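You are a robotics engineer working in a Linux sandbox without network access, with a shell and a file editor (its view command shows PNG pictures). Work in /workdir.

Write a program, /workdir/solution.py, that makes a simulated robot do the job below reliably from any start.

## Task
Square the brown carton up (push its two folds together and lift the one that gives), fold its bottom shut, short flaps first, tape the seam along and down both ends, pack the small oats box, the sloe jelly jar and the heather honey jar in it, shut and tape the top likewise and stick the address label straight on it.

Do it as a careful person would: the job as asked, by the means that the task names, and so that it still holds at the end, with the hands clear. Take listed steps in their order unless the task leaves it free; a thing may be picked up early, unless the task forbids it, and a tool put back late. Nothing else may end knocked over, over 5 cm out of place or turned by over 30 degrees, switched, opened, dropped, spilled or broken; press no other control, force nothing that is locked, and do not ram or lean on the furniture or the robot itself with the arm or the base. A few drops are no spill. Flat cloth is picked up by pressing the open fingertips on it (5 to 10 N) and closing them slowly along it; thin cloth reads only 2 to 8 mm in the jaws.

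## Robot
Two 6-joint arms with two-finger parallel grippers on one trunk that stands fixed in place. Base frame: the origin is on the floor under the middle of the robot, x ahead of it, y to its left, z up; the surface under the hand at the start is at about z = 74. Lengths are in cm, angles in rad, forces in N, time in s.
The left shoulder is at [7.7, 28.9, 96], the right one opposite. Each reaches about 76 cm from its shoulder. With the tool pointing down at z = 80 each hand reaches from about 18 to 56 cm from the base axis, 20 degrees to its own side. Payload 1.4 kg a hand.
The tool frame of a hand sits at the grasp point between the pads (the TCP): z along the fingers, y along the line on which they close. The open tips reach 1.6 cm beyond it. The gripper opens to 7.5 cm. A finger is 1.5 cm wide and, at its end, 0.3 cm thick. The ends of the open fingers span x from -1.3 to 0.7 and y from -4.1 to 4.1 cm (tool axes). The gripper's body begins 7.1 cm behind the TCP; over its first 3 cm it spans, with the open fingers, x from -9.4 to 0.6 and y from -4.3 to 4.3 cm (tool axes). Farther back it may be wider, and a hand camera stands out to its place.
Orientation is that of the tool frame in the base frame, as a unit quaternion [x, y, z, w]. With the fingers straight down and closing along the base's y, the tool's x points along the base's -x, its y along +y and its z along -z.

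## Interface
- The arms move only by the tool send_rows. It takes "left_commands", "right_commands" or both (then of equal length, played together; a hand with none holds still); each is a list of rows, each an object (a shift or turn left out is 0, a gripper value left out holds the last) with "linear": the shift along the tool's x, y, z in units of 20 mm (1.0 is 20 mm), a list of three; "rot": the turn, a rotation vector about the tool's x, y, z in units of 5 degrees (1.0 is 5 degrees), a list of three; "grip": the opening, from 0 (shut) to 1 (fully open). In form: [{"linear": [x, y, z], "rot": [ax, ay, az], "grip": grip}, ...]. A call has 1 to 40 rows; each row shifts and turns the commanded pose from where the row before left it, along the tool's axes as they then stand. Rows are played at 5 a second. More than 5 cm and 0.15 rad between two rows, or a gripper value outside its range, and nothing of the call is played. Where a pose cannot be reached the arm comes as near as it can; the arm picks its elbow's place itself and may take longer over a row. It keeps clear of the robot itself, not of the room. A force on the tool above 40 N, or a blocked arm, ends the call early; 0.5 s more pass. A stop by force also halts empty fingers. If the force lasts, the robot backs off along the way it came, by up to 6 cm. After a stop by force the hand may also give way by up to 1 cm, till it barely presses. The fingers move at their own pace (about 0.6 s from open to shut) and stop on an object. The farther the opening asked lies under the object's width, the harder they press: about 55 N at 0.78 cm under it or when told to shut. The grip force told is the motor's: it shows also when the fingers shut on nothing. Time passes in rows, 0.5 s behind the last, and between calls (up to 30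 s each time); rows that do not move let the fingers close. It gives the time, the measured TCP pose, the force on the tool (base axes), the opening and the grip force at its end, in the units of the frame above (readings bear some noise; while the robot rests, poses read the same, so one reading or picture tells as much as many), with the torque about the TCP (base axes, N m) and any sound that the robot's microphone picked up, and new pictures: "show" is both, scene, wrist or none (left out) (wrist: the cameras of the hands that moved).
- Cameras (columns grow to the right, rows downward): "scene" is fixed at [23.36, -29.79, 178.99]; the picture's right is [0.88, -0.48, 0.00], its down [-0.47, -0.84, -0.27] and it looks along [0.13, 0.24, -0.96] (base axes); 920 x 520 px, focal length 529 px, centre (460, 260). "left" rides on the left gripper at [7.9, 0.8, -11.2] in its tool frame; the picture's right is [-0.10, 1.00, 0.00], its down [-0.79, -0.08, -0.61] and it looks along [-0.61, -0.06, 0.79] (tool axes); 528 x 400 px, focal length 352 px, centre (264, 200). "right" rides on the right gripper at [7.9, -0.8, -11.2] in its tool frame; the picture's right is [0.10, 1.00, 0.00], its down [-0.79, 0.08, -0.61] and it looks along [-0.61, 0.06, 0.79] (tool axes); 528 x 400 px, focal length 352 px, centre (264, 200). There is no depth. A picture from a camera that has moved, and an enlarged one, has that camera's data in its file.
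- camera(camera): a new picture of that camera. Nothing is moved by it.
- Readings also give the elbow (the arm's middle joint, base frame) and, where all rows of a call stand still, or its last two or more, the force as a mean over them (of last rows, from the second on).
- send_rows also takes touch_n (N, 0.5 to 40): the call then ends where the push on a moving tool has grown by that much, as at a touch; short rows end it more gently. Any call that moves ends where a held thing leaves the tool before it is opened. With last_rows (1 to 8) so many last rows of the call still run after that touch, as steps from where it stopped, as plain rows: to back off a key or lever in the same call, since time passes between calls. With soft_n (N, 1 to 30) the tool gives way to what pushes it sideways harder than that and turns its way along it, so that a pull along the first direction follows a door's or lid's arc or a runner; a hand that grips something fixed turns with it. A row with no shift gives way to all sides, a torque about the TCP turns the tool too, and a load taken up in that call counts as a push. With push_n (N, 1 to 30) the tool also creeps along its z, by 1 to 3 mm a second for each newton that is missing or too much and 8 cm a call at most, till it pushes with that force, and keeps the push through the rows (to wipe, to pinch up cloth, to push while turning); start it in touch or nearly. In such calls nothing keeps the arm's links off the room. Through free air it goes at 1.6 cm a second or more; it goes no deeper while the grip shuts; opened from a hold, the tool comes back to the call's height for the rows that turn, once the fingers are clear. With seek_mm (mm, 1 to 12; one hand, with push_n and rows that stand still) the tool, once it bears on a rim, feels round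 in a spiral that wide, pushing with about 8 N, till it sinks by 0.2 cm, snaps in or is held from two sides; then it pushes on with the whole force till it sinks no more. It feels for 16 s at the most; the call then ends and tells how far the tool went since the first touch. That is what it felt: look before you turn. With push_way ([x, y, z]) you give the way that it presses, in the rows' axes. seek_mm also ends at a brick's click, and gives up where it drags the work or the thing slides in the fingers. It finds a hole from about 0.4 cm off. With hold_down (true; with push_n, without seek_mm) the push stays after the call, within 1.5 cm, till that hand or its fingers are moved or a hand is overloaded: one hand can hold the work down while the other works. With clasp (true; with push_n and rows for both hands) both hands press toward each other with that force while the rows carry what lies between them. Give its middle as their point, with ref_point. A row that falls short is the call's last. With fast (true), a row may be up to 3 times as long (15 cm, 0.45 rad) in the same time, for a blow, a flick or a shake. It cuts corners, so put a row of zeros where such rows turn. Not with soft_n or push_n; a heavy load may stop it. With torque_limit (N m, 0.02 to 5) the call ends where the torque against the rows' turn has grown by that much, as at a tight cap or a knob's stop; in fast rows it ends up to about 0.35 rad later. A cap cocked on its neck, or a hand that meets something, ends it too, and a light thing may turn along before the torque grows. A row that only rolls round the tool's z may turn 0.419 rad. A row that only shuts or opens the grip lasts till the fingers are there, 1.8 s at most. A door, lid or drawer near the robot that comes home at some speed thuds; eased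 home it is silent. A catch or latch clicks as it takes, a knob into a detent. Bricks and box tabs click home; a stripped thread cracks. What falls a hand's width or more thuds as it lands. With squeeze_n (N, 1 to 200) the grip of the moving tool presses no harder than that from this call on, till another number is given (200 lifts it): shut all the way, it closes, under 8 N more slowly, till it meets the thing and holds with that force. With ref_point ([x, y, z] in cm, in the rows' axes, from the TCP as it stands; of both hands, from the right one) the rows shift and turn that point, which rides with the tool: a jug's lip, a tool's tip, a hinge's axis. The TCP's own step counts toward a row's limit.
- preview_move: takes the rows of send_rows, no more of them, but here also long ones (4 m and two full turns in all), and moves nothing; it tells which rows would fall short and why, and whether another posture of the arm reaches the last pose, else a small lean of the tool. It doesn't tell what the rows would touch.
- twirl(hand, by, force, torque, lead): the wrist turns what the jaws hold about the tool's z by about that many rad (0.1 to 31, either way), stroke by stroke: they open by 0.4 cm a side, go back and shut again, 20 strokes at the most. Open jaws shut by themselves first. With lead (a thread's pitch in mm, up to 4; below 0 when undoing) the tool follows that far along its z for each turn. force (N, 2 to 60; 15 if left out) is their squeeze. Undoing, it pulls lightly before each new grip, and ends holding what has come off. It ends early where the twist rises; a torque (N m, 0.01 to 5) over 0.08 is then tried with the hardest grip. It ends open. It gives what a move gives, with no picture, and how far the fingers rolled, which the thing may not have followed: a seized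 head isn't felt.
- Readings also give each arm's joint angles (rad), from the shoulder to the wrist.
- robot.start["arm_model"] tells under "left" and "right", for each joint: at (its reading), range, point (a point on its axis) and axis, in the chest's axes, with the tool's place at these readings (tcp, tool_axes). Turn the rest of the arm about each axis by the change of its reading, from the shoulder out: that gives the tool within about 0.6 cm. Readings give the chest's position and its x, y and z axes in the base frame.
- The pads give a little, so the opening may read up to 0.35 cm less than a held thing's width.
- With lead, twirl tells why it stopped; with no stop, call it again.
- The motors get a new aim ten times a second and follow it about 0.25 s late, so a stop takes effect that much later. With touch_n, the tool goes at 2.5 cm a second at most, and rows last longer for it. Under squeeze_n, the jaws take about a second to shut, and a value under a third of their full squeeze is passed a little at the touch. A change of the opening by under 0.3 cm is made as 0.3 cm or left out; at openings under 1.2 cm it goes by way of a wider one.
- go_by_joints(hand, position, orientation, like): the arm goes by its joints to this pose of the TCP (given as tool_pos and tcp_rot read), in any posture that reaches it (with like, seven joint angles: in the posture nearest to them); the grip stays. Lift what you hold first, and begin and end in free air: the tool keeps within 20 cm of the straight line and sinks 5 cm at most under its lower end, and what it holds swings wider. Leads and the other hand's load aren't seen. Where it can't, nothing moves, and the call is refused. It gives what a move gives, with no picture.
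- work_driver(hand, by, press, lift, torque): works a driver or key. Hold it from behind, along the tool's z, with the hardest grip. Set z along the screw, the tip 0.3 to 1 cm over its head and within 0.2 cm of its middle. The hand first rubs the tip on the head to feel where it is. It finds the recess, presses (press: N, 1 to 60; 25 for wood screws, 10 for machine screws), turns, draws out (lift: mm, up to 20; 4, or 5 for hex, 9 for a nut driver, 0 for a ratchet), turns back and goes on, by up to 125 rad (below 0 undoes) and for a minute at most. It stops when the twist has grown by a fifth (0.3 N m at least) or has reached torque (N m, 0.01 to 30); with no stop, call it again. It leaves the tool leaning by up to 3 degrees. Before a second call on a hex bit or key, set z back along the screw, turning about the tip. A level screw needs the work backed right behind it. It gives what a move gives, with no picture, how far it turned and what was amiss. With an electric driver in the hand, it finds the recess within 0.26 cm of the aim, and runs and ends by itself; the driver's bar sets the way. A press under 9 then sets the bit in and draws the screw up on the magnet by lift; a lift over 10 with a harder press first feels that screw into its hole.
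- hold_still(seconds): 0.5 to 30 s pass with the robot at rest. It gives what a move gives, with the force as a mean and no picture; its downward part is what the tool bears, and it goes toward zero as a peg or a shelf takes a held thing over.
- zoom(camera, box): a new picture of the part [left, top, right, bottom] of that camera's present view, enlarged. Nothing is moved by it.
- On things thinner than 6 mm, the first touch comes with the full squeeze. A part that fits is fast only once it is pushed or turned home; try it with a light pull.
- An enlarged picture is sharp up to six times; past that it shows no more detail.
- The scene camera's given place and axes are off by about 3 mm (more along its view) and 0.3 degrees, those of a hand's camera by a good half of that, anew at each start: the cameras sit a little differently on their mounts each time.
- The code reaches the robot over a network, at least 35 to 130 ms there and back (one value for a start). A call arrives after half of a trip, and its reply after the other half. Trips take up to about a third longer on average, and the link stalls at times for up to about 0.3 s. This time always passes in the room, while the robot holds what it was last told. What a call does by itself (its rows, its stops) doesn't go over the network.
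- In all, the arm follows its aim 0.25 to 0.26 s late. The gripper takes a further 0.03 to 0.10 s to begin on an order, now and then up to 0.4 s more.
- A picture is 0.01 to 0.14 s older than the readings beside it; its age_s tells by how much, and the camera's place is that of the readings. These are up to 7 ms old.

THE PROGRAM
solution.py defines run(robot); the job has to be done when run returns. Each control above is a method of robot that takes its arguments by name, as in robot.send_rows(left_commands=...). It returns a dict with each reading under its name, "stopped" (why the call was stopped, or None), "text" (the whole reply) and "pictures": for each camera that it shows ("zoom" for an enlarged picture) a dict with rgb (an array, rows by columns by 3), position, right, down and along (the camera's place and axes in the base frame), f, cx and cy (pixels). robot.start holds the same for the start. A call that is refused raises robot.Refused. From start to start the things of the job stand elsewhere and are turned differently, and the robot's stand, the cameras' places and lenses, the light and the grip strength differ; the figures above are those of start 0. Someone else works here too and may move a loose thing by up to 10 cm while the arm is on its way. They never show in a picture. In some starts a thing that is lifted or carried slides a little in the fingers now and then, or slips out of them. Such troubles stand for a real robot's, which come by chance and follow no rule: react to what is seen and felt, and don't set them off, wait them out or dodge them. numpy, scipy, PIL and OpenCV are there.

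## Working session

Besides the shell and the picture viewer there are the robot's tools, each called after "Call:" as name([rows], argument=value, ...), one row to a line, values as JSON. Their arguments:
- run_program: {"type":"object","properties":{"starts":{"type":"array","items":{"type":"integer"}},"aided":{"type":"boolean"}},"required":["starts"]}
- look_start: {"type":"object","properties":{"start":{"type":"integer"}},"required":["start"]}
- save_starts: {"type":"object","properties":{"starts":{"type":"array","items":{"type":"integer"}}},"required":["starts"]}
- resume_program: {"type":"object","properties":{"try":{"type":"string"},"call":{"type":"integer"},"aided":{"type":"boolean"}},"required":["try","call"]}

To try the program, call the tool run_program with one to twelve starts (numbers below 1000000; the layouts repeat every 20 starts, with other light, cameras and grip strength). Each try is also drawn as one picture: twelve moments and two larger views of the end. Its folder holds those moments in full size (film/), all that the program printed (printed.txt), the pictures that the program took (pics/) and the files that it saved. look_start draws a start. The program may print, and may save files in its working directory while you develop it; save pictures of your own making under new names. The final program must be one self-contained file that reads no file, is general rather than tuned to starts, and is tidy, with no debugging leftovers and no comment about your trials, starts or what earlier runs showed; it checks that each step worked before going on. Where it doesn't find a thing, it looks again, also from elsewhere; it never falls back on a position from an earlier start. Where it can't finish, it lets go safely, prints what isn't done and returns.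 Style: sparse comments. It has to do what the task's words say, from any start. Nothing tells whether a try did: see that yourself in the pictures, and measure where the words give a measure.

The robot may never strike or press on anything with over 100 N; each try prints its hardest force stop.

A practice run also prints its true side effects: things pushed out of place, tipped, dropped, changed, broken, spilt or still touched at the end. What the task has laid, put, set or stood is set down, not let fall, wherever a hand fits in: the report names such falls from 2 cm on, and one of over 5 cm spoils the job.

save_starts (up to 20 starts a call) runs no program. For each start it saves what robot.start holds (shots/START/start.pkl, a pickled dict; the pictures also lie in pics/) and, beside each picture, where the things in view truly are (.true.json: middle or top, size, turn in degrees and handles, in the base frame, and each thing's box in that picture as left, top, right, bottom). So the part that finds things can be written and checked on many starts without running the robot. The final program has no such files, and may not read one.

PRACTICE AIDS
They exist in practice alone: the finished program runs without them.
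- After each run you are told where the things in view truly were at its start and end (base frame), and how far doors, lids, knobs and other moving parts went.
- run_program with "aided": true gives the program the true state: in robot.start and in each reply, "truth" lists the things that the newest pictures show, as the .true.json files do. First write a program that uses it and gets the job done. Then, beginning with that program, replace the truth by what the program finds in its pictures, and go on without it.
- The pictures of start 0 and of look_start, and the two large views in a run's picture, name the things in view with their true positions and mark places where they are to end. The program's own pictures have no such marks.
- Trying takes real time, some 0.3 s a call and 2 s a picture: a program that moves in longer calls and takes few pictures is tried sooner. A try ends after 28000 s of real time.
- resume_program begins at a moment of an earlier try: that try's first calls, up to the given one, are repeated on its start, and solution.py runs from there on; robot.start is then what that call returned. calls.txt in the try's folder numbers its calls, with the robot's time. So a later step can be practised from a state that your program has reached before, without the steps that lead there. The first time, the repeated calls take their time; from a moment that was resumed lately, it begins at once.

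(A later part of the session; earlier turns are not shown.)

Call:
run_program(starts=[302,305,308,310,312,314,316,317,319,301,304,306])

```text
start 302: the program ran to its end; ended at 1072 s after 728 calls; force stops 0; side effects: none; picture: runs/166_start302/film.png
truly, at the start (base frame, cm): brown carton middle [34.8, -13.6, 74.2], turned -87.0 degrees; small oats box middle [28.6, 32.1, 75.8], turned -26.0 degrees; brown carton inside top [30.4, -13.8, 81.8], turned -87.0 degrees; sloe jelly jar middle [22.2, 13.4, 77.1], turned 87.0 degrees; heather honey jar middle [35.9, 7.0, 77.1], turned -150.0 degrees; address label middle [44.8, 21.3, 81.5], turned -109.0 degrees; brown carton left wall middle [34.7, -10.1, 74.8], turned to 2.0 degrees (shut 90.0, open 0.0); brown carton left bottom flap middle [26.2, -10.5, 74.8], turned to 0.0 degrees (shut 90.0, open 0.0); brown carton front bottom flap middle [26.0, -14.0, 74.2], turned to 0.0 degrees (shut 90.0, open 0.0); label feeder middle [47.2, 20.4, 77.7], turned -109.0 degrees; brown carton left top flap middle [43.1, -9.6, 74.8], turned to 0.0 degrees (shut 90.0, open 0.0); brown carton front top flap middle [43.7, -13.1, 74.2], turned to 0.0 degrees (shut 90.0, open 0.0); brown carton back wall middle [35.6, -28.5, 75.1], turned to 178.0 degrees (shut 90.0, open 0.0); brown carton back bottom flap middle [26.7, -29.0, 75.1], turned to 0.0 degrees (shut 90.0, open 0.0); brown carton back top flap middle [44.5, -28.1, 75.1], turned to 0.0 degrees (shut 90.0, open 0.0); carton leaflet middle [67.3, -13.8, 87.3], turned -94.0 degrees
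truly, at the end (base frame, cm): brown carton middle [46.5, -12.4, 79.2], turned -83.0 degrees; address label middle [36.0, -13.2, 84.5], turned -174.0 degrees; brown carton right top flap middle [39.8, -20.9, 83.8], turned to 91.5 degrees (shut 90.0, open 0.0); brown carton right wall middle [40.4, -24.7, 79.2], turned to 88.1 degrees (shut 90.0, open 0.0); brown carton back top flap middle [35.1, -14.3, 84.3], turned to 90.2 degrees (shut 90.0, open 0.0); brown carton back wall middle [31.3, -14.8, 79.2], turned to 91.9 degrees (shut 90.0, open 0.0); red tape gun middle [38.8, -55.0, 76.9], turned 25.0 degrees; brown carton right bottom flap middle [39.8, -20.9, 74.5], turned to 89.7 degrees (shut 90.0, open 0.0); brown carton left top flap middle [38.1, -6.3, 83.9], turned to 89.9 degrees (shut 90.0, open 0.0); brown carton front top flap middle [42.7, -12.9, 84.3], turned to 90.2 degrees (shut 90.0, open 0.0); brown carton left wall middle [37.5, -2.5, 79.2], turned to 88.1 degrees (shut 90.0, open 0.0); label feeder middle [47.2, 20.4, 77.7], turned -109.0 degrees
truly, parts that move: brown carton left wall turns from 90 (shut) to 0 (open) degrees: 2 at the start, 2 to 135 on the way, 88.1 at the end; brown carton left bottom flap turns from 90 (shut) to 0 (open) degrees: 0 at the start, -0.5 to 171 on the way, 89.7 at the end; brown carton front bottom flap turns from 90 (shut) to 0 (open) degrees: 0 at the start, -1.8 to 90.3 on the way, 90 at the end; brown carton left top flap turns from 90 (shut) to 0 (open) degrees: 0 at the start, -56.6 to 111.9 on the way, 89.9 at the end; brown carton front top flap turns from 90 (shut) to 0 (open) degrees: 0 at the start, -19.6 to 90.3 on the way, 90.2 at the end; brown carton back wall turns from 90 (shut) to 0 (open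) degrees: 178 at the start, 45 to 178 on the way, 91.9 at the end; brown carton back bottom flap turns from 90 (shut) to 0 (open) degrees: 0 at the start, -6.3 to 90.4 on the way, 90 at the end; brown carton back top flap turns from 90 (shut) to 0 (open) degrees: 0 at the start, -22.9 to 90.4 on the way, 90.2 at the end
Next: find the things.
Next: make room.
Next: open the carton.
Next: stand it up.
Next: square it.
Next: fold the bottom's short flaps.
Next: fold and tape the bottom's long flaps.
Next: turn the carton round.
Next: tape the bottom down its other end.
Next: lay it on its side.
Next: stand it on its bottom.
Next: bend its flaps out.
Next: pack the oats.
Next: pack the sloe.
Next: pack the honey.
Next: fold the top's short flaps.
Next: fold and tape the top's long flaps.
Next: turn the carton round.
Next: tape the top down its other end.
Next: stick the label on.
Done.

start 305: the program ran to its end; ended at 1318 s after 796 calls; force stops 0; side effects: none; picture: runs/166_start305/film.png
truly, at the start (base frame, cm): brown carton middle [26.2, -29.3, 74.2], turned -81.0 degrees; small oats box middle [33.4, -0.5, 75.8], turned -38.0 degrees; brown carton inside top [21.8, -30.1, 81.8], turned -81.0 degrees; sloe jelly jar middle [21.3, 6.8, 77.1], turned -121.0 degrees; heather honey jar middle [33.5, 17.6, 77.1], turned -169.0 degrees; address label middle [51.1, 2.1, 81.5], turned -78.0 degrees; brown carton back wall middle [28.7, -44.1, 75.1], turned to 178.0 degrees (shut 90.0, open 0.0); brown carton back top flap middle [37.4, -42.7, 75.1], turned to 0.0 degrees (shut 90.0, open 0.0); brown carton front top flap middle [35.0, -27.9, 74.2], turned to 0.0 degrees (shut 90.0, open 0.0); brown carton left wall middle [25.7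, -25.9, 74.8], turned to 2.0 degrees (shut 90.0, open 0.0); brown carton left top flap middle [34.0, -24.5, 74.8], turned to 0.0 degrees (shut 90.0, open 0.0); brown carton right wall middle [29.2, -47.6, 74.4], turned to 2.0 degrees (shut 90.0, open 0.0); brown carton right top flap middle [37.6, -46.2, 74.4], turned to -0.0 degrees (shut 90.0, open 0.0); brown carton back bottom flap middle [19.9, -45.6, 75.1], turned to 0.0 degrees (shut 90.0, open 0.0); brown carton front bottom flap middle [17.5, -30.8, 74.2], turned to 0.0 degrees (shut 90.0, open 0.0); brown carton left bottom flap middle [17.3, -27.2, 74.8], turned to 0.0 degrees (shut 90.0, open 0.0)
truly, at the end (base frame, cm): brown carton middle [45.5, -20.8, 79.2], turned -76.0 degrees; address label middle [35.1, -23.4, 84.5], turned -164.0 degrees; brown carton back top flap middle [34.3, -23.7, 84.3], turned to 90.2 degrees (shut 90.0, open 0.0); brown carton right top flap middle [39.8, -29.8, 83.8], turned to 91.1 degrees (shut 90.0, open 0.0); brown carton back wall middle [30.6, -24.6, 79.2], turned to 90.4 degrees (shut 90.0, open 0.0); brown carton left top flap middle [36.3, -15.5, 83.9], turned to 89.9 degrees (shut 90.0, open 0.0); brown carton front top flap middle [41.8, -21.7, 84.3], turned to 90.2 degrees (shut 90.0, open 0.0); brown carton right wall middle [40.7, -33.5, 79.2], turned to 89.6 degrees (shut 90.0, open 0.0); brown carton left wall middle [35.3, -11.8, 79.2], turned to 89.6 degrees (shut 90.0, open 0.0); label feeder middle [53.6, 2.6, 77.7], turned -78.0 degrees
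truly, parts that move: brown carton back wall turns from 90 (shut) to 0 (open) degrees: 178 at the start, 45 to 178 on the way, 90.4 at the end; brown carton back top flap turns from 90 (shut) to 0 (open) degrees: 0 at the start, -25.9 to 90.4 on the way, 90.2 at the end; brown carton front top flap turns from 90 (shut) to 0 (open) degrees: 0 at the start, -19.5 to 90.3 on the way, 90.2 at the end; brown carton left wall turns from 90 (shut) to 0 (open) degrees: 2 at the start, 2 to 135 on the way, 89.6 at the end; brown carton left top flap turns from 90 (shut) to 0 (open) degrees: 0 at the start, -50.7 to 111.9 on the way, 89.9 at the end; brown carton right wall turns from 90 (shut) to 0 (open) degrees: 2 at the start, 2 to 135 on the way, 89.6 at the end; brown carton right top flap turns from 90 (shut) to 0 (open) degrees: -0 at the start, -63.1 to 171 on the way, 91.1 at the end; brown carton back bottom flap turns from 90 (shut) to 0 (open) degrees: 0 at the start, -6.5 to 90.4 on the way, 90 at the end
Next: find the things.
Next: make room.
Next: open the carton.
Next: stand it up.
Next: square it.
Next: fold the bottom's short flaps.
Next: fold and tape the bottom's long flaps.
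Next: turn the carton round.
Next: tape the bottom down its other end.
Try 1 failed: stopped in row 26 (right hand): the held thing left the tool; the commanded pose is now the measured one.
Next: lay it on its side.
Next: stand it on its bottom.
Next: bend its flaps out.
Next: pack the oats.
Next: pack the sloe.
Next: pack the honey.
Next: fold the top's short flaps.
Next: fold and tape the top's long flaps.
Next: turn the carton round.
Next: tape the top down its other end.
Next: stick the label on.
Done.

start 308: the program ran to its end; ended at 1177 s after 794 calls; force stops 0; side effects: none; picture: runs/166_start308/film.png
truly, at the start (base frame, cm): brown carton middle [42.9, -22.2, 74.2], turned -76.0 degrees; small oats box middle [49.9, -3.3, 75.8], turned 52.0 degrees; brown carton inside top [38.6, -23.3, 81.8], turned -76.0 degrees; sloe jelly jar middle [31.3, 8.4, 77.1], turned -130.0 degrees; heather honey jar middle [43.7, 8.4, 77.1], turned -165.0 degrees; address label middle [59.7, 12.2, 81.5], turned -55.0 degrees; brown carton left bottom flap middle [33.8, -20.9, 74.8], turned to 0.0 degrees (shut 90.0, open 0.0); brown carton front bottom flap middle [34.3, -24.4, 74.2], turned to 0.0 degrees (shut 90.0, open 0.0); brown carton left wall middle [42.0, -18.8, 74.8], turned to 2.0 degrees (shut 90.0, open 0.0); brown carton left top flap middle [50.2, -16.7, 74.8], turned to 0.0 degrees (shut 90.0, open 0.0); brown carton front top flap middle [51.5, -20.0, 74.2], turned to 0.0 degrees (shut 90.0, open 0.0); brown carton back bottom flap middle [38.0, -38.9, 75.1], turned to 0.0 degrees (shut 90.0, open 0.0); brown carton back wall middle [46.6, -36.7, 75.1], turned to 178.0 degrees (shut 90.0, open 0.0); brown carton back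 top flap middle [55.2, -34.5, 75.1], turned to 0.0 degrees (shut 90.0, open 0.0)
truly, at the end (base frame, cm): brown carton middle [45.0, -20.5, 79.2], turned -78.0 degrees; address label middle [33.8, -22.7, 84.5], turned -166.0 degrees; brown carton left wall middle [35.3, -11.4, 79.2], turned to 87.7 degrees (shut 90.0, open 0.0); brown carton left top flap middle [36.2, -15.1, 83.9], turned to 89.9 degrees (shut 90.0, open 0.0); brown carton back top flap middle [33.9, -23.4, 84.3], turned to 90.2 degrees (shut 90.0, open 0.0); brown carton back wall middle [30.1, -24.2, 79.2], turned to 92.3 degrees (shut 90.0, open 0.0); brown carton right top flap middle [39.0, -29.6, 83.9], turned to 90.9 degrees (shut 90.0, open 0.0); brown carton front top flap middle [41.3, -21.3, 84.3], turned to 90.2 degrees (shut 90.0, open 0.0); brown carton right wall middle [39.9, -33.3, 79.2], turned to 87.7 degrees (shut 90.0, open 0.0); label feeder middle [61.9, 13.7, 77.7], turned -55.0 degrees
truly, parts that move: brown carton left bottom flap turns from 90 (shut) to 0 (open) degrees: 0 at the start, -1.1 to 172 on the way, 89.7 at the end; brown carton front bottom flap turns from 90 (shut) to 0 (open) degrees: 0 at the start, -21.4 to 90.4 on the way, 90.1 at the end; brown carton left wall turns from 90 (shut) to 0 (open) degrees: 2 at the start, 2 to 135 on the way, 87.7 at the end; brown carton left top flap turns from 90 (shut) to 0 (open) degrees: 0 at the start, -53.4 to 111.9 on the way, 89.9 at the end; brown carton front top flap turns from 90 (shut) to 0 (open) degrees: 0 at the start, -20.1 to 90.3 on the way, 90.2 at the end; brown carton back bottom flap turns from 90 (shut) to 0 (open) degrees: 0 at the start, -11.1 to 90.4 on the way, 90 at the end; brown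 carton back wall turns from 90 (shut) to 0 (open) degrees: 178 at the start, 45 to 178 on the way, 92.3 at the end; brown carton back top flap turns from 90 (shut) to 0 (open) degrees: 0 at the start, -23.8 to 90.3 on the way, 90.2 at the end
Next: find the things.
Next: make room.
Next: open the carton.
Next: stand it up.
Next: square it.
Next: fold the bottom's short flaps.
Next: fold and tape the bottom's long flaps.
Next: turn the carton round.
Next: tape the bottom down its other end.
Next: lay it on its side.
Next: stand it on its bottom.
Next: bend its flaps out.
Next: pack the oats.
Next: pack the sloe.
Next: pack the honey.
Next: fold the top's short flaps.
Next: fold and tape the top's long flaps.
Next: turn the carton round.
Next: tape the top down its other end.
Next: stick the label on.
Done.

start 310: the program ran to its end; ended at 1319 s after 817 calls; force stops 0; side effects: none; picture: runs/166_start310/film.png
truly, at the start (base frame, cm): brown carton middle [37.7, -29.7, 74.2], turned -116.0 degrees; small oats box middle [37.0, 12.7, 75.8], turned 154.0 degrees; brown carton inside top [33.7, -27.7, 81.8], turned -116.0 degrees; sloe jelly jar middle [26.6, -3.3, 77.1], turned -102.0 degrees; heather honey jar middle [25.5, 7.6, 77.1], turned -49.0 degrees; address label middle [51.8, -4.0, 81.5], turned -71.0 degrees; brown carton front bottom flap middle [29.7, -25.8, 74.2], turned to 0.0 degrees (shut 90.0, open 0.0); brown carton left bottom flap middle [31.6, -22.8, 74.8], turned to 0.0 degrees (shut 90.0, open 0.0); brown carton back bottom flap middle [23.2, -39.3, 75.1], turned to 0.0 degrees (shut 90.0, open 0.0); brown carton left wall middle [39.2, -26.5, 74.8], turned to 2.0 degrees (shut 90.0, open 0.0); brown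 carton back wall middle [31.2, -43.2, 75.1], turned to 178.0 degrees (shut 90.0, open 0.0); label feeder middle [54.3, -3.1, 77.7], turned -71.0 degrees; brown carton left top flap middle [46.9, -30.2, 74.8], turned to 0.0 degrees (shut 90.0, open 0.0); brown carton front top flap middle [45.7, -33.5, 74.2], turned to 0.0 degrees (shut 90.0, open 0.0); brown carton back top flap middle [39.2, -47.0, 75.1], turned to 0.0 degrees (shut 90.0, open 0.0); carton leaflet middle [63.1, -34.4, 87.3], turned -92.0 degrees
truly, at the end (base frame, cm): brown carton middle [45.2, -29.2, 79.2], turned -79.0 degrees; address label middle [35.2, -30.9, 84.5], turned -168.0 degrees; brown carton back top flap middle [34.0, -32.1, 84.3], turned to 90.2 degrees (shut 90.0, open 0.0); brown carton back wall middle [30.2, -32.8, 79.2], turned to 92.6 degrees (shut 90.0, open 0.0); brown carton right top flap middle [39.0, -38.3, 83.8], turned to 91.7 degrees (shut 90.0, open 0.0); brown carton right wall middle [39.9, -42.0, 79.2], turned to 87.4 degrees (shut 90.0, open 0.0); brown carton front top flap middle [41.4, -30.0, 84.3], turned to 90.2 degrees (shut 90.0, open 0.0); brown carton left top flap middle [36.4, -23.8, 83.9], turned to 89.9 degrees (shut 90.0, open 0.0); brown carton left wall middle [35.5, -20.1, 79.2], turned to 87.4 degrees (shut 90.0, open 0.0); red tape gun middle [39.4, -65.8, 76.9], turned 17.0 degrees; label feeder middle [54.3, -3.1, 77.7], turned -71.0 degrees; carton leaflet middle [64.0, -34.3, 87.3], turned -93.0 degrees
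truly, parts that move: brown carton front bottom flap turns from 90 (shut) to 0 (open) degrees: 0 at the start, -1.3 to 90.4 on the way, 90 at the end; brown carton left bottom flap turns from 90 (shut) to 0 (open) degrees: 0 at the start, -0.9 to 170.2 on the way, 89.7 at the end; brown carton back bottom flap turns from 90 (shut) to 0 (open) degrees: 0 at the start, -10.2 to 90.4 on the way, 90 at the end; brown carton left wall turns from 90 (shut) to 0 (open) degrees: 2 at the start, 2 to 135 on the way, 87.4 at the end; brown carton back wall turns from 90 (shut) to 0 (open) degrees: 178 at the start, 45 to 178 on the way, 92.6 at the end; brown carton left top flap turns from 90 (shut) to 0 (open) degrees: 0 at the start, -56.7 to 111.9 on the way, 89.9 at the end; brown carton front top flap turns from 90 (shut) to 0 (open) degrees: 0 at the start, -20.6 to 90.3 on the way, 90.2 at the end; brown carton back top flap turns from 90 (shut) to 0 (open) degrees: 0 at the start, -25.3 to 90.4 on the way, 90.2 at the end
Next: find the things.
Next: make room.
Next: open the carton.
Try 1 failed: it did not work.
Next: stand it up.
Next: square it.
Next: fold the bottom's short flaps.
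Next: fold and tape the bottom's long flaps.
Next: turn the carton round.
Next: tape the bottom down its other end.
Next: lay it on its side.
Next: stand it on its bottom.
Next: bend its flaps out.
Next: pack the oats.
Next: pack the sloe.
Next: pack the honey.
Next: fold the top's short flaps.
Next: fold and tape the top's long flaps.
Try 1 failed: stopped in row 6 (right hand): the held thing left the tool; the commanded pose is now the measured one.
Next: turn the carton round.
Next: tape the top down its other end.
Next: stick the label on.
Done.

start 312: the program ran to its end; ended at 929 s after 620 calls; force stops 0; side effects: none; picture: runs/166_start312/film.png
truly, at the start (base frame, cm): brown carton middle [49.4, -14.4, 74.2], turned -58.0 degrees; small oats box middle [70.7, 4.4, 75.8], turned -80.0 degrees; brown carton inside top [45.6, -16.7, 81.8], turned -58.0 degrees; sloe jelly jar middle [41.1, 7.0, 77.1], turned 58.0 degrees; heather honey jar middle [41.6, 19.0, 77.1], turned 121.0 degrees; address label middle [55.5, 17.2, 81.5], turned -78.0 degrees; brown carton left bottom flap middle [40.4, -15.9, 74.8], turned to 0.0 degrees (shut 90.0, open 0.0); brown carton front bottom flap middle [41.9, -19.0, 74.2], turned to 0.0 degrees (shut 90.0, open 0.0); brown carton left wall middle [47.6, -11.4, 74.8], turned to 2.0 degrees (shut 90.0, open 0.0); brown carton back bottom flap middle [49.8, -31.8, 75.1], turned to 0.0 degrees (shut 90.0, open 0.0); brown carton left top flap middle [54.8, -6.9, 74.8], turned to 0.0 degrees (shut 90.0, open 0.0); brown carton front top flap middle [57.0, -9.7, 74.2], turned to 0.0 degrees (shut 90.0, open 0.0); brown carton back wall middle [57.3, -27.1, 75.1], turned to 178.0 degrees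 (shut 90.0, open 0.0); brown carton back top flap middle [64.9, -22.4, 75.1], turned to 0.0 degrees (shut 90.0, open 0.0)
truly, at the end (base frame, cm): brown carton middle [34.2, -6.3, 79.2], turned 108.0 degrees; small oats box middle [55.1, 28.1, 75.8], turned -24.0 degrees; brown carton inside top [41.4, -3.9, 74.8], turned 108.0 degrees; sloe jelly jar middle [38.3, 31.9, 77.1], turned 83.0 degrees; heather honey jar middle [38.1, 22.0, 77.1], turned -126.0 degrees; address label middle [55.5, 17.2, 81.5], turned -78.0 degrees; brown carton right top flap middle [37.7, 7.8, 87.5], turned to -22.1 degrees (shut 90.0, open 0.0); brown carton left top flap middle [45.5, -16.3, 87.4], turned to -24.4 degrees (shut 90.0, open 0.0); brown carton front top flap middle [34.2, -6.3, 88.1], turned to 1.1 degrees (shut 90.0, open 0.0); brown carton right wall middle [38.1, 6.5, 79.2], turned to 92.3 degrees (shut 90.0, open 0.0); brown carton left wall middle [45.0, -14.8, 79.2], turned to 92.3 degrees (shut 90.0, open 0.0); brown carton back top flap middle [48.9, -2.1, 88.1], turned to 0.4 degrees (shut 90.0, open 0.0); brown carton right bottom flap middle [39.1, 2.8, 74.6], turned to 89.9 degrees (shut 90.0, open 0.0); brown carton left bottom flap middle [44.0, -11.1, 74.6], turned to 89.9 degrees (shut 90.0, open 0.0); brown carton front bottom flap middle [37.8, -5.1, 74.2], turned to 90.2 degrees (shut 90.0, open 0.0); brown carton back wall middle [48.9, -2.1, 79.2], turned to 87.7 degrees (shut 90.0, open 0.0)
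truly, parts that move: brown carton left bottom flap turns from 90 (shut) to 0 (open) degrees: 0 at the start, -1.3 to 156.8 on the way, 89.9 at the end; brown carton front bottom flap turns from 90 (shut) to 0 (open) degrees: 0 at the start, -2 to 90.3 on the way, 90.2 at the end; brown carton left wall turns from 90 (shut) to 0 (open) degrees: 2 at the start, 2 to 135 on the way, 92.3 at the end; brown carton back bottom flap turns from 90 (shut) to 0 (open) degrees: 0 at the start, -8.6 to 90.3 on the way, 90.3 at the end; brown carton left top flap turns from 90 (shut) to 0 (open) degrees: 0 at the start, -53.1 to 0.6 on the way, -24.4 at the end; brown carton front top flap turns from 90 (shut) to 0 (open) degrees: 0 at the start, -1 to 5.9 on the way, 1.1 at the end; brown carton back wall turns from 90 (shut) to 0 (open) degrees: 178 at the start, 45 to 178 on the way, 87.7 at the end; brown carton back top flap turns from 90 (shut) to 0 (open) degrees: 0 at the start, 0 to 3.3 on the way, 0.4 at the end
Next: find the things.
Next: make room.
Try 1 failed: stopped in row 1 (left hand): the held thing left the tool; the commanded pose is now the measured one.
Try 2 failed: it did not work.
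Try 3 failed: the hand does not get down to the oats.
Try 4 failed: the hand does not get down to the oats.
Try 5 failed: the hand does not get down to the oats.
Next: open the carton.
Next: stand it up.
Next: square it.
Next: fold the bottom's short flaps.
Next: fold and tape the bottom's long flaps.
Next: turn the carton round.
Next: tape the bottom down its other end.
Next: lay it on its side.
Next: stand it on its bottom.
Next: bend its flaps out.
Next: pack the oats.
Try 1 failed: the hand does not get down to the oats.
Try 2 failed: the hand does not get down to the oats.
Try 3 failed: the hand does not get down to the oats.
Try 4 failed: the hand does not get down to the oats.
Try 5 failed: the hand does not get down to the oats.
Try 6 failed: the hand does not get down to the oats.
Try 7 failed: the hand does not get down to the oats.
Try 8 failed: the hand does not get down to the oats.
Could not pack the oats: the hand does not get down to the oats.
Not done: pack the oats; pack the sloe; pack the honey; fold the top's short flaps; fold and tape the top's long flaps; turn the carton round; tape the top down its other end; stick the label on

start 314: the program ran to its end; ended at 1076 s after 711 calls; force stops 0; side effects: none; picture: runs/166_start314/film.png
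truly, at the start (base frame, cm): small oats box middle [58.0, 0.4, 75.8], turned -177.0 degrees; brown carton inside top [47.3, -15.5, 81.8], turned -90.0 degrees; sloe jelly jar middle [53.6, 17.6, 77.1], turned 177.0 degrees; heather honey jar middle [46.6, 7.9, 77.1], turned -158.0 degrees; address label middle [62.8, 13.0, 81.5], turned -90.0 degrees; brown carton left bottom flap middle [43.3, -12.0, 74.8], turned to 0.0 degrees (shut 90.0, open 0.0); brown carton front bottom flap middle [42.9, -15.5, 74.2], turned to 0.0 degrees (shut 90.0, open 0.0); brown carton back bottom flap middle [42.9, -30.5, 75.1], turned to 0.0 degrees (shut 90.0, open 0.0); brown carton left wall middle [51.8, -12.0, 74.8], turned to 2.0 degrees (shut 90.0, open 0.0); brown carton back wall middle [51.8, -30.5, 75.1], turned to 178.0 degrees (shut 90.0, open 0.0); brown carton left top flap middle [60.3, -12.0, 74.8], turned to 0.0 degrees (shut 90.0, open 0.0); brown carton front top flap middle [60.7, -15.5, 74.2], turned to 0.0 degrees (shut 90.0, open 0.0); brown carton back top flap middle [60.7, -30.5, 75.1], turned to 0.0 degrees (shut 90.0, open 0.0)
truly, at the end (base frame, cm): brown carton middle [50.8, -11.8, 79.2], turned -82.0 degrees; address label middle [40.5, -13.2, 84.5], turned -175.0 degrees; brown carton right top flap middle [44.2, -20.3, 83.9], turned to 90.8 degrees (shut 90.0, open 0.0); brown carton right wall middle [44.8, -24.1, 79.2], turned to 88.5 degrees (shut 90.0, open 0.0); brown carton back top flap middle [39.4, -13.7, 84.3], turned to 90.1 degrees (shut 90.0, open 0.0); brown carton back wall middle [35.7, -14.2, 79.2], turned to 91.5 degrees (shut 90.0, open 0.0); brown carton right bottom flap middle [44.2, -20.3, 74.5], turned to 89.7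 degrees (shut 90.0, open 0.0); brown carton left wall middle [41.7, -1.9, 79.2], turned to 88.5 degrees (shut 90.0, open 0.0); brown carton left top flap middle [42.3, -5.7, 83.9], turned to 89.8 degrees (shut 90.0, open 0.0); brown carton front top flap middle [47.0, -12.3, 84.3], turned to 90.1 degrees (shut 90.0, open 0.0); brown carton back bottom flap middle [39.4, -13.7, 74.2], turned to 90.0 degrees (shut 90.0, open 0.0); red tape gun middle [54.4, -58.3, 76.9], turned 22.0 degrees
truly, parts that move: brown carton left bottom flap turns from 90 (shut) to 0 (open) degrees: 0 at the start, -1.7 to 161.3 on the way, 89.7 at the end; brown carton front bottom flap turns from 90 (shut) to 0 (open) degrees: 0 at the start, -2.3 to 90.4 on the way, 90 at the end; brown carton back bottom flap turns from 90 (shut) to 0 (open) degrees: 0 at the start, -7 to 90.4 on the way, 90 at the end; brown carton left wall turns from 90 (shut) to 0 (open) degrees: 2 at the start, 2 to 135 on the way, 88.5 at the end; brown carton back wall turns from 90 (shut) to 0 (open) degrees: 178 at the start, 45 to 178 on the way, 91.5 at the end; brown carton left top flap turns from 90 (shut) to 0 (open) degrees: 0 at the start, -50.9 to 111.9 on the way, 89.8 at the end; brown carton front top flap turns from 90 (shut) to 0 (open) degrees: 0 at the start, -20.6 to 90.3 on the way, 90.1 at the end; brown carton back top flap turns from 90 (shut) to 0 (open) degrees: 0 at the start, -22.3 to 90.3 on the way, 90.1 at the end
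Next: find the things.
Next: make room.
Next: open the carton.
Next: stand it up.
Next: square it.
Next: fold the bottom's short flaps.
Next: fold and tape the bottom's long flaps.
Next: turn the carton round.
Next: tape the bottom down its other end.
Next: lay it on its side.
Next: stand it on its bottom.
Next: bend its flaps out.
Next: pack the oats.
Next: pack the sloe.
Next: pack the honey.
Next: fold the top's short flaps.
Next: fold and tape the top's long flaps.
Next: turn the carton round.
Next: tape the top down its other end.
Next: stick the label on.
Done.

start 316: the program ran to its end; ended at 1143 s after 744 calls; force stops 0; side effects: none; picture: runs/166_start316/film.png
truly, at the start (base frame, cm): brown carton middle [49.9, -21.6, 74.2], turned -79.0 degrees; small oats box middle [58.2, -1.9, 75.8], turned 45.0 degrees; brown carton inside top [45.5, -22.4, 81.8], turned -79.0 degrees; sloe jelly jar middle [40.9, 16.3, 77.1], turned -86.0 degrees; heather honey jar middle [48.8, 9.4, 77.1], turned 41.0 degrees; address label middle [60.5, 15.1, 81.5], turned -83.0 degrees; brown carton left bottom flap middle [40.9, -19.8, 74.8], turned to 0.0 degrees (shut 90.0, open 0.0); brown carton front bottom flap middle [41.2, -23.3, 74.2], turned to 0.0 degrees (shut 90.0, open 0.0); brown carton left wall middle [49.2, -18.1, 74.8], turned to 2.0 degrees (shut 90.0, open 0.0); brown carton back bottom flap middle [44.1, -38.0, 75.1], turned to 0.0 degrees (shut 90.0, open 0.0); brown carton back wall middle [52.8, -36.3, 75.1], turned to 178.0 degrees (shut 90.0, open 0.0); brown carton left top flap middle [57.5, -16.5, 74.8], turned to 0.0 degrees (shut 90.0, open 0.0); brown carton front top flap middle [58.6, -19.9, 74.2],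 turned to 0.0 degrees (shut 90.0, open 0.0); brown carton back top flap middle [61.5, -34.6, 75.1], turned to 0.0 degrees (shut 90.0, open 0.0)
truly, at the end (base frame, cm): brown carton middle [51.4, -11.2, 79.2], turned -77.0 degrees; address label middle [41.3, -13.5, 84.5], turned -166.0 degrees; brown carton right top flap middle [45.5, -20.1, 83.9], turned to 90.6 degrees (shut 90.0, open 0.0); brown carton right wall middle [46.4, -23.8, 79.2], turned to 89.7 degrees (shut 90.0, open 0.0); brown carton back top flap middle [40.2, -13.8, 84.3], turned to 90.3 degrees (shut 90.0, open 0.0); brown carton back wall middle [36.4, -14.6, 79.2], turned to 90.3 degrees (shut 90.0, open 0.0); brown carton left wall middle [41.5, -2.0, 79.2], turned to 89.7 degrees (shut 90.0, open 0.0); brown carton left top flap middle [42.3, -5.7, 83.9], turned to 90.0 degrees (shut 90.0, open 0.0); brown carton front top flap middle [47.7, -12.0, 84.3], turned to 90.2 degrees (shut 90.0, open 0.0); red tape gun middle [57.1, -59.3, 76.9], turned 26.0 degrees; label feeder middle [63.0, 15.4, 77.7], turned -83.0 degrees
truly, parts that move: brown carton left bottom flap turns from 90 (shut) to 0 (open) degrees: 0 at the start, -0.3 to 161.7 on the way, 89.7 at the end; brown carton front bottom flap turns from 90 (shut) to 0 (open) degrees: 0 at the start, -1 to 90.3 on the way, 90 at the end; brown carton left wall turns from 90 (shut) to 0 (open) degrees: 2 at the start, 2 to 135 on the way, 89.7 at the end; brown carton back bottom flap turns from 90 (shut) to 0 (open) degrees: 0 at the start, -6.7 to 90.4 on the way, 90 at the end; brown carton back wall turns from 90 (shut) to 0 (open) degrees: 178 at the start, 45 to 178 on the way, 90.3 at the end; brown carton left top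 flap turns from 90 (shut) to 0 (open) degrees: 0 at the start, -48.4 to 113.6 on the way, 90 at the end; brown carton front top flap turns from 90 (shut) to 0 (open) degrees: 0 at the start, -18.6 to 90.3 on the way, 90.2 at the end; brown carton back top flap turns from 90 (shut) to 0 (open) degrees: 0 at the start, -18.9 to 90.4 on the way, 90.3 at the end
Next: find the things.
Next: make room.
Try 1 failed: it did not work.
Next: open the carton.
Next: stand it up.
Next: square it.
Next: fold the bottom's short flaps.
Next: fold and tape the bottom's long flaps.
Next: turn the carton round.
Next: tape the bottom down its other end.
Next: lay it on its side.
Next: stand it on its bottom.
Next: bend its flaps out.
Next: pack the oats.
Next: pack the sloe.
Next: pack the honey.
Next: fold the top's short flaps.
Next: fold and tape the top's long flaps.
Next: turn the carton round.
Next: tape the top down its other end.
Next: stick the label on.
Done.

start 317: the program ran to its end; ended at 1124 s after 730 calls; force stops 0; side effects: none; picture: runs/166_start317/film.png
truly, at the start (base frame, cm): small oats box middle [36.7, 12.1, 75.8], turned 163.0 degrees; brown carton inside top [37.3, -25.5, 81.8], turned -90.0 degrees; sloe jelly jar middle [53.6, -7.8, 77.1], turned 66.0 degrees; heather honey jar middle [40.0, 1.6, 77.1], turned -54.0 degrees; address label middle [52.8, 3.0, 81.5], turned -90.0 degrees; brown carton left bottom flap middle [33.3, -22.0, 74.8], turned to 0.0 degrees (shut 90.0, open 0.0); brown carton front bottom flap middle [32.9, -25.5, 74.2], turned to 0.0 degrees (shut 90.0, open 0.0); brown carton back bottom flap middle [32.9, -40.5, 75.1], turned to 0.0 degrees (shut 90.0, open 0.0); brown carton left wall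 middle [41.8, -22.0, 74.8], turned to 2.0 degrees (shut 90.0, open 0.0); brown carton back wall middle [41.8, -40.5, 75.1], turned to 178.0 degrees (shut 90.0, open 0.0); brown carton left top flap middle [50.3, -22.0, 74.8], turned to 0.0 degrees (shut 90.0, open 0.0); brown carton front top flap middle [50.7, -25.5, 74.2], turned to 0.0 degrees (shut 90.0, open 0.0); brown carton back top flap middle [50.7, -40.5, 75.1], turned to 0.0 degrees (shut 90.0, open 0.0); label feeder middle [55.4, 3.0, 77.7], turned -90.0 degrees; folded green t-shirt middle [41.7, 78.9, 77.1], turned -89.0 degrees
truly, at the end (base frame, cm): brown carton middle [46.2, -11.7, 79.2], turned -82.0 degrees; address label middle [36.1, -13.3, 84.5], turned -174.0 degrees; brown carton right top flap middle [39.5, -20.4, 83.8], turned to 91.3 degrees (shut 90.0, open 0.0); brown carton right wall middle [40.2, -24.2, 79.2], turned to 87.5 degrees (shut 90.0, open 0.0); brown carton back top flap middle [34.9, -13.9, 84.3], turned to 90.2 degrees (shut 90.0, open 0.0); brown carton back wall middle [31.1, -14.4, 79.2], turned to 92.5 degrees (shut 90.0, open 0.0); brown carton right bottom flap middle [39.5, -20.4, 74.5], turned to 89.7 degrees (shut 90.0, open 0.0); brown carton left top flap middle [37.8, -5.7, 83.9], turned to 89.9 degrees (shut 90.0, open 0.0); brown carton front top flap middle [42.5, -12.2, 84.3], turned to 90.2 degrees (shut 90.0, open 0.0); brown carton left wall middle [37.1, -2.0, 79.2], turned to 87.5 degrees (shut 90.0, open 0.0); red tape gun middle [44.6, -68.7, 76.9], turned 11.0 degrees; label feeder middle [55.4, 3.0, 77.7], turned -90.0 degrees
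truly, parts that move: brown carton left bottom flap turns from 90 (shut) to 0 (open) degrees: 0 at the start, -1.2 to 170.2 on the way, 89.7 at the end; brown carton front bottom flap turns from 90 (shut) to 0 (open) degrees: 0 at the start, -2.5 to 90.4 on the way, 90 at the end; brown carton back bottom flap turns from 90 (shut) to 0 (open) degrees: 0 at the start, -8 to 90.3 on the way, 90 at the end; brown carton left wall turns from 90 (shut) to 0 (open) degrees: 2 at the start, 2 to 135 on the way, 87.5 at the end; brown carton back wall turns from 90 (shut) to 0 (open) degrees: 178 at the start, 45 to 178 on the way, 92.5 at the end; brown carton left top flap turns from 90 (shut) to 0 (open) degrees: 0 at the start, -55.5 to 111.9 on the way, 89.9 at the end; brown carton front top flap turns from 90 (shut) to 0 (open) degrees: 0 at the start, -20.3 to 90.4 on the way, 90.2 at the end; brown carton back top flap turns from 90 (shut) to 0 (open) degrees: 0 at the start, -24.1 to 90.3 on the way, 90.2 at the end
Next: find the things.
Next: make room.
Next: open the carton.
Next: stand it up.
Next: square it.
Next: fold the bottom's short flaps.
Next: fold and tape the bottom's long flaps.
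Next: turn the carton round.
Next: tape the bottom down its other end.
Next: lay it on its side.
Next: stand it on its bottom.
Next: bend its flaps out.
Next: pack the oats.
Next: pack the sloe.
Next: pack the honey.
Next: fold the top's short flaps.
Next: fold and tape the top's long flaps.
Next: turn the carton round.
Next: tape the top down its other end.
Next: stick the label on.
Done.

start 319: the program ran to its end; ended at 1100 s after 765 calls; force stops 0; side effects: none; picture: runs/166_start319/film.png
truly, at the start (base frame, cm): small oats box middle [54.9, -5.8, 75.8], turned -6.0 degrees; brown carton inside top [48.7, -24.1, 81.8], turned -88.0 degrees; sloe jelly jar middle [33.0, 0.1, 77.1], turned -14.0 degrees; heather honey jar middle [39.1, 9.5, 77.1], turned -95.0 degrees; address label middle [57.8, 8.0, 81.5], turned -90.0 degrees; brown carton left bottom flap middle [44.5, -20.8, 74.8], turned to 0.0 degrees (shut 90.0, open 0.0); brown carton front bottom flap middle [44.2, -24.3, 74.2], turned to 0.0 degrees (shut 90.0, open 0.0); brown carton back bottom flap middle [44.8, -39.3, 75.1], turned to 0.0 degrees (shut 90.0, open 0.0); brown carton left wall middle [53.0, -20.4, 74.8], turned to 2.0 degrees (shut 90.0, open 0.0); brown carton back wall middle [53.7, -38.9, 75.1], turned to 178.0 degrees (shut 90.0, open 0.0); brown carton left top flap middle [61.5, -20.1, 74.8], turned to 0.0 degrees (shut 90.0, open 0.0); brown carton front top flap middle [62.0, -23.6, 74.2], turned to 0.0 degrees (shut 90.0, open 0.0); brown carton back top flap middle [62.6, -38.6, 75.1], turned to 0.0 degrees (shut 90.0, open 0.0)
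truly, at the end (base frame, cm): brown carton middle [46.4, -12.1, 79.2], turned -81.0 degrees; address label middle [36.3, -13.5, 84.5], turned -172.0 degrees; brown carton right top flap middle [40.0, -20.6, 83.9], turned to 90.6 degrees (shut 90.0, open 0.0); brown carton right wall middle [40.6, -24.3, 79.2], turned to 89.7 degrees (shut 90.0, open 0.0); brown carton back top flap middle [35.0, -13.9, 84.3], turned to 90.3 degrees (shut 90.0, open 0.0); brown carton back wall middle [31.3, -14.5, 79.2], turned to 90.3 degrees (shut 90.0, open 0.0); brown carton right bottom flap middle [40.0, -20.6, 74.5], turned to 89.7 degrees (shut 90.0, open 0.0); brown carton front top flap middle [42.7, -12.7, 84.3], turned to 90.2 degrees (shut 90.0, open 0.0); brown carton left top flap middle [37.7, -6.0, 83.9], turned to 89.9 degrees (shut 90.0, open 0.0); brown carton left wall middle [37.1, -2.3, 79.2], turned to 89.7 degrees (shut 90.0, open 0.0); red tape gun middle [49.7, -63.6, 76.9], turned 14.0 degrees
truly, parts that move: brown carton left bottom flap turns from 90 (shut) to 0 (open) degrees: 0 at the start, -0.1 to 167.3 on the way, 89.7 at the end; brown carton front bottom flap turns from 90 (shut) to 0 (open) degrees: 0 at the start, -21.2 to 90.4 on the way, 90 at the end; brown carton back bottom flap turns from 90 (shut) to 0 (open) degrees: 0 at the start, -16.9 to 90.4 on the way, 90 at the end; brown carton left wall turns from 90 (shut) to 0 (open) degrees: 2 at the start, 2 to 135 on the way, 89.7 at the end; brown carton back wall turns from 90 (shut) to 0 (open) degrees: 178 at the start, 45 to 178 on the way, 90.3 at the end; brown carton left top flap turns from 90 (shut) to 0 (open) degrees: 0 at the start, -54 to 113 on the way, 89.9 at the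 end; brown carton front top flap turns from 90 (shut) to 0 (open) degrees: 0 at the start, -20.4 to 90.3 on the way, 90.2 at the end; brown carton back top flap turns from 90 (shut) to 0 (open) degrees: 0 at the start, -23.5 to 90.4 on the way, 90.3 at the end
Next: find the things.
Next: make room.
Next: open the carton.
Next: stand it up.
Next: square it.
Next: fold the bottom's short flaps.
Try 1 failed: it did not work.
Next: fold and tape the bottom's long flaps.
Next: turn the carton round.
Next: tape the bottom down its other end.
Next: lay it on its side.
Next: stand it on its bottom.
Next: bend its flaps out.
Next: pack the oats.
Next: pack the sloe.
Next: pack the honey.
Next: fold the top's short flaps.
Next: fold and tape the top's long flaps.
Next: turn the carton round.
Next: tape the top down its other end.
Next: stick the label on.
Done.

start 301: the program ran to its end; ended at 1115 s after 700 calls; force stops 0; side effects: none; picture: runs/166_start301/film.png
truly, at the start (base frame, cm): brown carton middle [40.1, -21.4, 74.2], turned -64.0 degrees; small oats box middle [34.3, -2.8, 75.8], turned 89.0 degrees; brown carton inside top [36.1, -23.3, 81.8], turned -64.0 degrees; sloe jelly jar middle [27.0, 19.0, 77.1], turned 145.0 degrees; heather honey jar middle [26.5, 9.5, 77.1], turned -51.0 degrees; address label middle [44.1, 1.3, 81.5], turned -84.0 degrees; brown carton front bottom flap middle [32.1, -25.3, 74.2], turned to 0.0 degrees (shut 90.0, open 0.0); brown carton left bottom flap middle [30.9, -21.9, 74.8], turned to 0.0 degrees (shut 90.0, open 0.0); brown carton back bottom flap middle [38.6, -38.8, 75.1], turned to 0.0 degrees (shut 90.0, open 0.0); brown carton left wall middle [38.5, -18.2, 74.8], turned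 to 2.0 degrees (shut 90.0, open 0.0); brown carton back wall middle [46.6, -34.9, 75.1], turned to 178.0 degrees (shut 90.0, open 0.0); label feeder middle [46.7, 1.6, 77.7], turned -84.0 degrees; brown carton front top flap middle [48.1, -17.6, 74.2], turned to 0.0 degrees (shut 90.0, open 0.0); brown carton left top flap middle [46.2, -14.6, 74.8], turned to 0.0 degrees (shut 90.0, open 0.0); brown carton back top flap middle [54.6, -31.1, 75.1], turned to 0.0 degrees (shut 90.0, open 0.0); carton leaflet middle [71.9, -32.1, 87.3], turned -77.0 degrees
truly, at the end (base frame, cm): brown carton middle [45.2, -18.4, 79.2], turned -83.0 degrees; address label middle [34.0, -19.5, 84.5], turned -175.0 degrees; brown carton right top flap middle [38.5, -26.5, 83.8], turned to 91.3 degrees (shut 90.0, open 0.0); brown carton back top flap middle [33.7, -19.6, 84.3], turned to 90.3 degrees (shut 90.0, open 0.0); brown carton right wall middle [38.9, -30.3, 79.2], turned to 90.7 degrees (shut 90.0, open 0.0); brown carton back wall middle [29.9, -20.1, 79.2], turned to 89.3 degrees (shut 90.0, open 0.0); brown carton front top flap middle [41.4, -18.9, 84.3], turned to 90.2 degrees (shut 90.0, open 0.0); brown carton left top flap middle [36.6, -11.9, 83.9], turned to 89.9 degrees (shut 90.0, open 0.0); brown carton left wall middle [36.2, -8.1, 79.2], turned to 90.7 degrees (shut 90.0, open 0.0); label feeder middle [46.7, 1.6, 77.7], turned -84.0 degrees; red tape gun middle [43.3, -64.9, 76.9], turned 9.0 degrees
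truly, parts that move: brown carton front bottom flap turns from 90 (shut) to 0 (open) degrees: 0 at the start, -2.4 to 90.3 on the way, 90 at the end; brown carton left bottom flap turns from 90 (shut) to 0 (open) degrees: 0 at the start, -3 to 164.1 on the way, 89.7 at the end; brown carton back bottom flap turns from 90 (shut) to 0 (open) degrees: 0 at the start, -8.4 to 90.3 on the way, 90 at the end; brown carton left wall turns from 90 (shut) to 0 (open) degrees: 2 at the start, 2 to 135 on the way, 90.7 at the end; brown carton back wall turns from 90 (shut) to 0 (open) degrees: 178 at the start, 45 to 178 on the way, 89.3 at the end; brown carton front top flap turns from 90 (shut) to 0 (open) degrees: 0 at the start, -19.9 to 90.3 on the way, 90.2 at the end; brown carton left top flap turns from 90 (shut) to 0 (open) degrees: 0 at the start, -55.8 to 111.9 on the way, 89.9 at the end; brown carton back top flap turns from 90 (shut) to 0 (open) degrees: 0 at the start, -24.5 to 90.3 on the way, 90.3 at the end
Next: find the things.
Next: make room.
Next: open the carton.
Next: stand it up.
Next: square it.
Next: fold the bottom's short flaps.
Next: fold and tape the bottom's long flaps.
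Next: turn the carton round.
Next: tape the bottom down its other end.
Next: lay it on its side.
Next: stand it on its bottom.
Next: bend its flaps out.
Next: pack the oats.
Next: pack the sloe.
Next: pack the honey.
Next: fold the top's short flaps.
Next: fold and tape the top's long flaps.
Next: turn the carton round.
Next: tape the top down its other end.
Next: stick the label on.
Done.

start 304: the program ran to its end; ended at 1057 s after 716 calls; force stops 0; side effects: none; picture: runs/166_start304/film.png
truly, at the start (base frame, cm): small oats box middle [22.5, 12.3, 75.8], turned -65.0 degrees; brown carton inside top [33.6, -23.7, 81.8], turned -79.0 degrees; sloe jelly jar middle [34.3, 1.7, 77.1], turned 156.0 degrees; heather honey jar middle [20.8, -5.6, 77.1], turned -68.0 degrees; address label middle [48.3, 9.3, 81.5], turned -104.0 degrees; brown carton front bottom flap middle [29.3, -24.5, 74.2], turned to 0.0 degrees (shut 90.0, open 0.0); brown carton left bottom flap middle [29.0, -21.0, 74.8], turned to 0.0 degrees (shut 90.0, open 0.0); brown carton left wall middle [37.3, -19.4, 74.8], turned to 2.0 degrees (shut 90.0, open 0.0); brown carton back bottom flap middle [32.1, -39.3, 75.1], turned to 0.0 degrees (shut 90.0, open 0.0); brown carton back wall middle [40.8, -37.6, 75.1], turned to 178.0 degrees (shut 90.0, open 0.0); brown carton left top flap middle [45.7, -17.8, 74.8], turned to 0.0 degrees (shut 90.0, open 0.0); brown carton front top flap middle [46.7, -21.2, 74.2], turned to 0.0 degrees (shut 90.0, open 0.0); brown carton back top flap middle [49.5, -35.9, 75.1], turned to 0.0 degrees (shut 90.0, open 0.0); carton leaflet middle [67.5, -23.6, 87.3], turned -76.0 degrees; red tape gun middle [41.0, -61.4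, 76.9], turned 31.0 degrees; label feeder middle [50.8, 8.7, 77.7], turned -104.0 degrees
truly, at the end (base frame, cm): brown carton middle [45.7, -12.4, 79.2], turned -81.0 degrees; address label middle [35.6, -14.3, 84.5], turned -172.0 degrees; brown carton right top flap middle [39.3, -21.2, 83.9], turned to 90.9 degrees (shut 90.0, open 0.0); brown carton right wall middle [40.0, -24.9, 79.2], turned to 87.9 degrees (shut 90.0, open 0.0); brown carton back top flap middle [34.4, -14.8, 84.3], turned to 90.3 degrees (shut 90.0, open 0.0); brown carton back wall middle [30.6, -15.4, 79.2], turned to 92.1 degrees (shut 90.0, open 0.0); brown carton right bottom flap middle [39.3, -21.2, 74.5], turned to 89.7 degrees (shut 90.0, open 0.0); brown carton left top flap middle [37.1, -6.6, 83.9], turned to 89.9 degrees (shut 90.0, open 0.0); brown carton front top flap middle [41.9, -13.0, 84.3], turned to 90.2 degrees (shut 90.0, open 0.0); brown carton left wall middle [36.3, -2.9, 79.2], turned to 87.9 degrees (shut 90.0, open 0.0); red tape gun middle [41.0, -62.1, 76.9], turned 31.0 degrees; label feeder middle [50.8, 8.7, 77.7], turned -104.0 degrees; carton leaflet middle [67.5, -23.6, 87.3], turned -76.0 degrees
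truly, parts that move: brown carton front bottom flap turns from 90 (shut) to 0 (open) degrees: 0 at the start, -1.9 to 90.3 on the way, 90 at the end; brown carton left bottom flap turns from 90 (shut) to 0 (open) degrees: 0 at the start, -0.5 to 171.2 on the way, 89.7 at the end; brown carton left wall turns from 90 (shut) to 0 (open) degrees: 2 at the start, 2 to 135 on the way, 87.9 at the end; brown carton back bottom flap turns from 90 (shut) to 0 (open) degrees: 0 at the start, -9.4 to 90.3 on the way, 90 at the end; brown carton back wall turns from 90 (shut) to 0 (open) degrees: 178 at the start, 45 to 178 on the way, 92.1 at the end; brown carton left top flap turns from 90 (shut) to 0 (open) degrees: 0 at the start, -55.7 to 111.8 on the way, 89.9 at the end; brown carton front top flap turns from 90 (shut) to 0 (open) degrees: 0 at the start, -20.6 to 90.3 on the way, 90.2 at the end; brown carton back top flap turns from 90 (shut) to 0 (open) degrees: 0 at the start, -27.2 to 90.3 on the way, 90.3 at the end
Next: find the things.
Next: make room.
Next: open the carton.
Next: stand it up.
Next: square it.
Next: fold the bottom's short flaps.
Next: fold and tape the bottom's long flaps.
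Next: turn the carton round.
Next: tape the bottom down its other end.
Next: lay it on its side.
Next: stand it on its bottom.
Next: bend its flaps out.
Next: pack the oats.
Next: pack the sloe.
Next: pack the honey.
Next: fold the top's short flaps.
Next: fold and tape the top's long flaps.
Next: turn the carton round.
Next: tape the top down its other end.
Next: stick the label on.
Done.

start 306: the program ran to its end; ended at 1059 s after 695 calls; force stops 0; side effects: none; picture: runs/166_start306/film.png
truly, at the start (base frame, cm): brown carton middle [29.2, -5.2, 74.2], turned -91.0 degrees; small oats box middle [39.5, 27.8, 75.8], turned 75.0 degrees; brown carton inside top [24.8, -5.1, 81.8], turned -91.0 degrees; sloe jelly jar middle [32.4, 11.3, 77.1], turned 141.0 degrees; heather honey jar middle [23.5, 15.5, 77.1], turned -40.0 degrees; address label middle [55.0, 18.5, 81.5], turned -126.0 degrees; brown carton left wall middle [29.3, -1.7, 74.8], turned to 2.0 degrees (shut 90.0, open 0.0); brown carton left bottom flap middle [20.8, -1.6, 74.8], turned to 0.0 degrees (shut 90.0, open 0.0); brown carton front bottom flap middle [20.4, -5.1, 74.2], turned to 0.0 degrees (shut 90.0, open 0.0); brown carton left top flap middle [37.8, -1.8, 74.8], turned to 0.0 degrees (shut 90.0, open 0.0); brown carton front top flap middle [38.1, -5.3, 74.2], turned to 0.0 degrees (shut 90.0, open 0.0); brown carton back wall middle [29.1, -20.2, 75.1], turned to 178.0 degrees (shut 90.0, open 0.0); brown carton back bottom flap middle [20.2, -20.1, 75.1], turned to 0.0 degrees (shut 90.0, open 0.0); brown carton back top flap middle [38.0, -20.3, 75.1], turned to 0.0 degrees (shut 90.0, open 0.0); label feeder middle [57.1, 16.9, 77.7],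 turned -126.0 degrees
truly, at the end (base frame, cm): brown carton middle [46.4, -11.0, 79.2], turned -82.0 degrees; address label middle [35.9, -12.8, 84.5], turned -173.0 degrees; brown carton right top flap middle [39.8, -19.7, 83.8], turned to 91.7 degrees (shut 90.0, open 0.0); brown carton right wall middle [40.4, -23.5, 79.2], turned to 87.5 degrees (shut 90.0, open 0.0); red tape gun middle [39.2, -51.0, 76.9], turned 18.0 degrees; brown carton back top flap middle [35.1, -13.2, 84.3], turned to 90.2 degrees (shut 90.0, open 0.0); brown carton back wall middle [31.3, -13.8, 79.2], turned to 92.5 degrees (shut 90.0, open 0.0); brown carton right bottom flap middle [39.8, -19.7, 74.5], turned to 89.7 degrees (shut 90.0, open 0.0); brown carton left top flap middle [38.0, -5.1, 83.9], turned to 89.9 degrees (shut 90.0, open 0.0); brown carton front top flap middle [42.7, -11.5, 84.3], turned to 90.2 degrees (shut 90.0, open 0.0); brown carton left wall middle [37.3, -1.3, 79.2], turned to 87.5 degrees (shut 90.0, open 0.0); label feeder middle [57.1, 16.9, 77.7], turned -126.0 degrees
truly, parts that move: brown carton left wall turns from 90 (shut) to 0 (open) degrees: 2 at the start, 2 to 135 on the way, 87.5 at the end; brown carton left bottom flap turns from 90 (shut) to 0 (open) degrees: 0 at the start, -0.4 to 171.6 on the way, 89.7 at the end; brown carton front bottom flap turns from 90 (shut) to 0 (open) degrees: 0 at the start, -2.7 to 90.4 on the way, 90 at the end; brown carton left top flap turns from 90 (shut) to 0 (open) degrees: 0 at the start, -56.1 to 112.6 on the way, 89.9 at the end; brown carton front top flap turns from 90 (shut) to 0 (open) degrees: 0 at the start, -18.7 to 90.3 on the way, 90.2 at the end; brown carton back wall turns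 from 90 (shut) to 0 (open) degrees: 178 at the start, 45 to 178 on the way, 92.5 at the end; brown carton back bottom flap turns from 90 (shut) to 0 (open) degrees: 0 at the start, -8 to 90.3 on the way, 90 at the end; brown carton back top flap turns from 90 (shut) to 0 (open) degrees: 0 at the start, -24 to 90.4 on the way, 90.2 at the end
Next: find the things.
Next: make room.
Next: open the carton.
Next: stand it up.
Next: square it.
Next: fold the bottom's short flaps.
Next: fold and tape the bottom's long flaps.
Next: turn the carton round.
Next: tape the bottom down its other end.
Next: lay it on its side.
Next: stand it on its bottom.
Next: bend its flaps out.
Next: pack the oats.
Next: pack the sloe.
Next: pack the honey.
Next: fold the top's short flaps.
Next: fold and tape the top's long flaps.
Try 1 failed: a long flap is not down.
Next: turn the carton round.
Next: tape the top down its other end.
Next: stick the label on.
Done.
```

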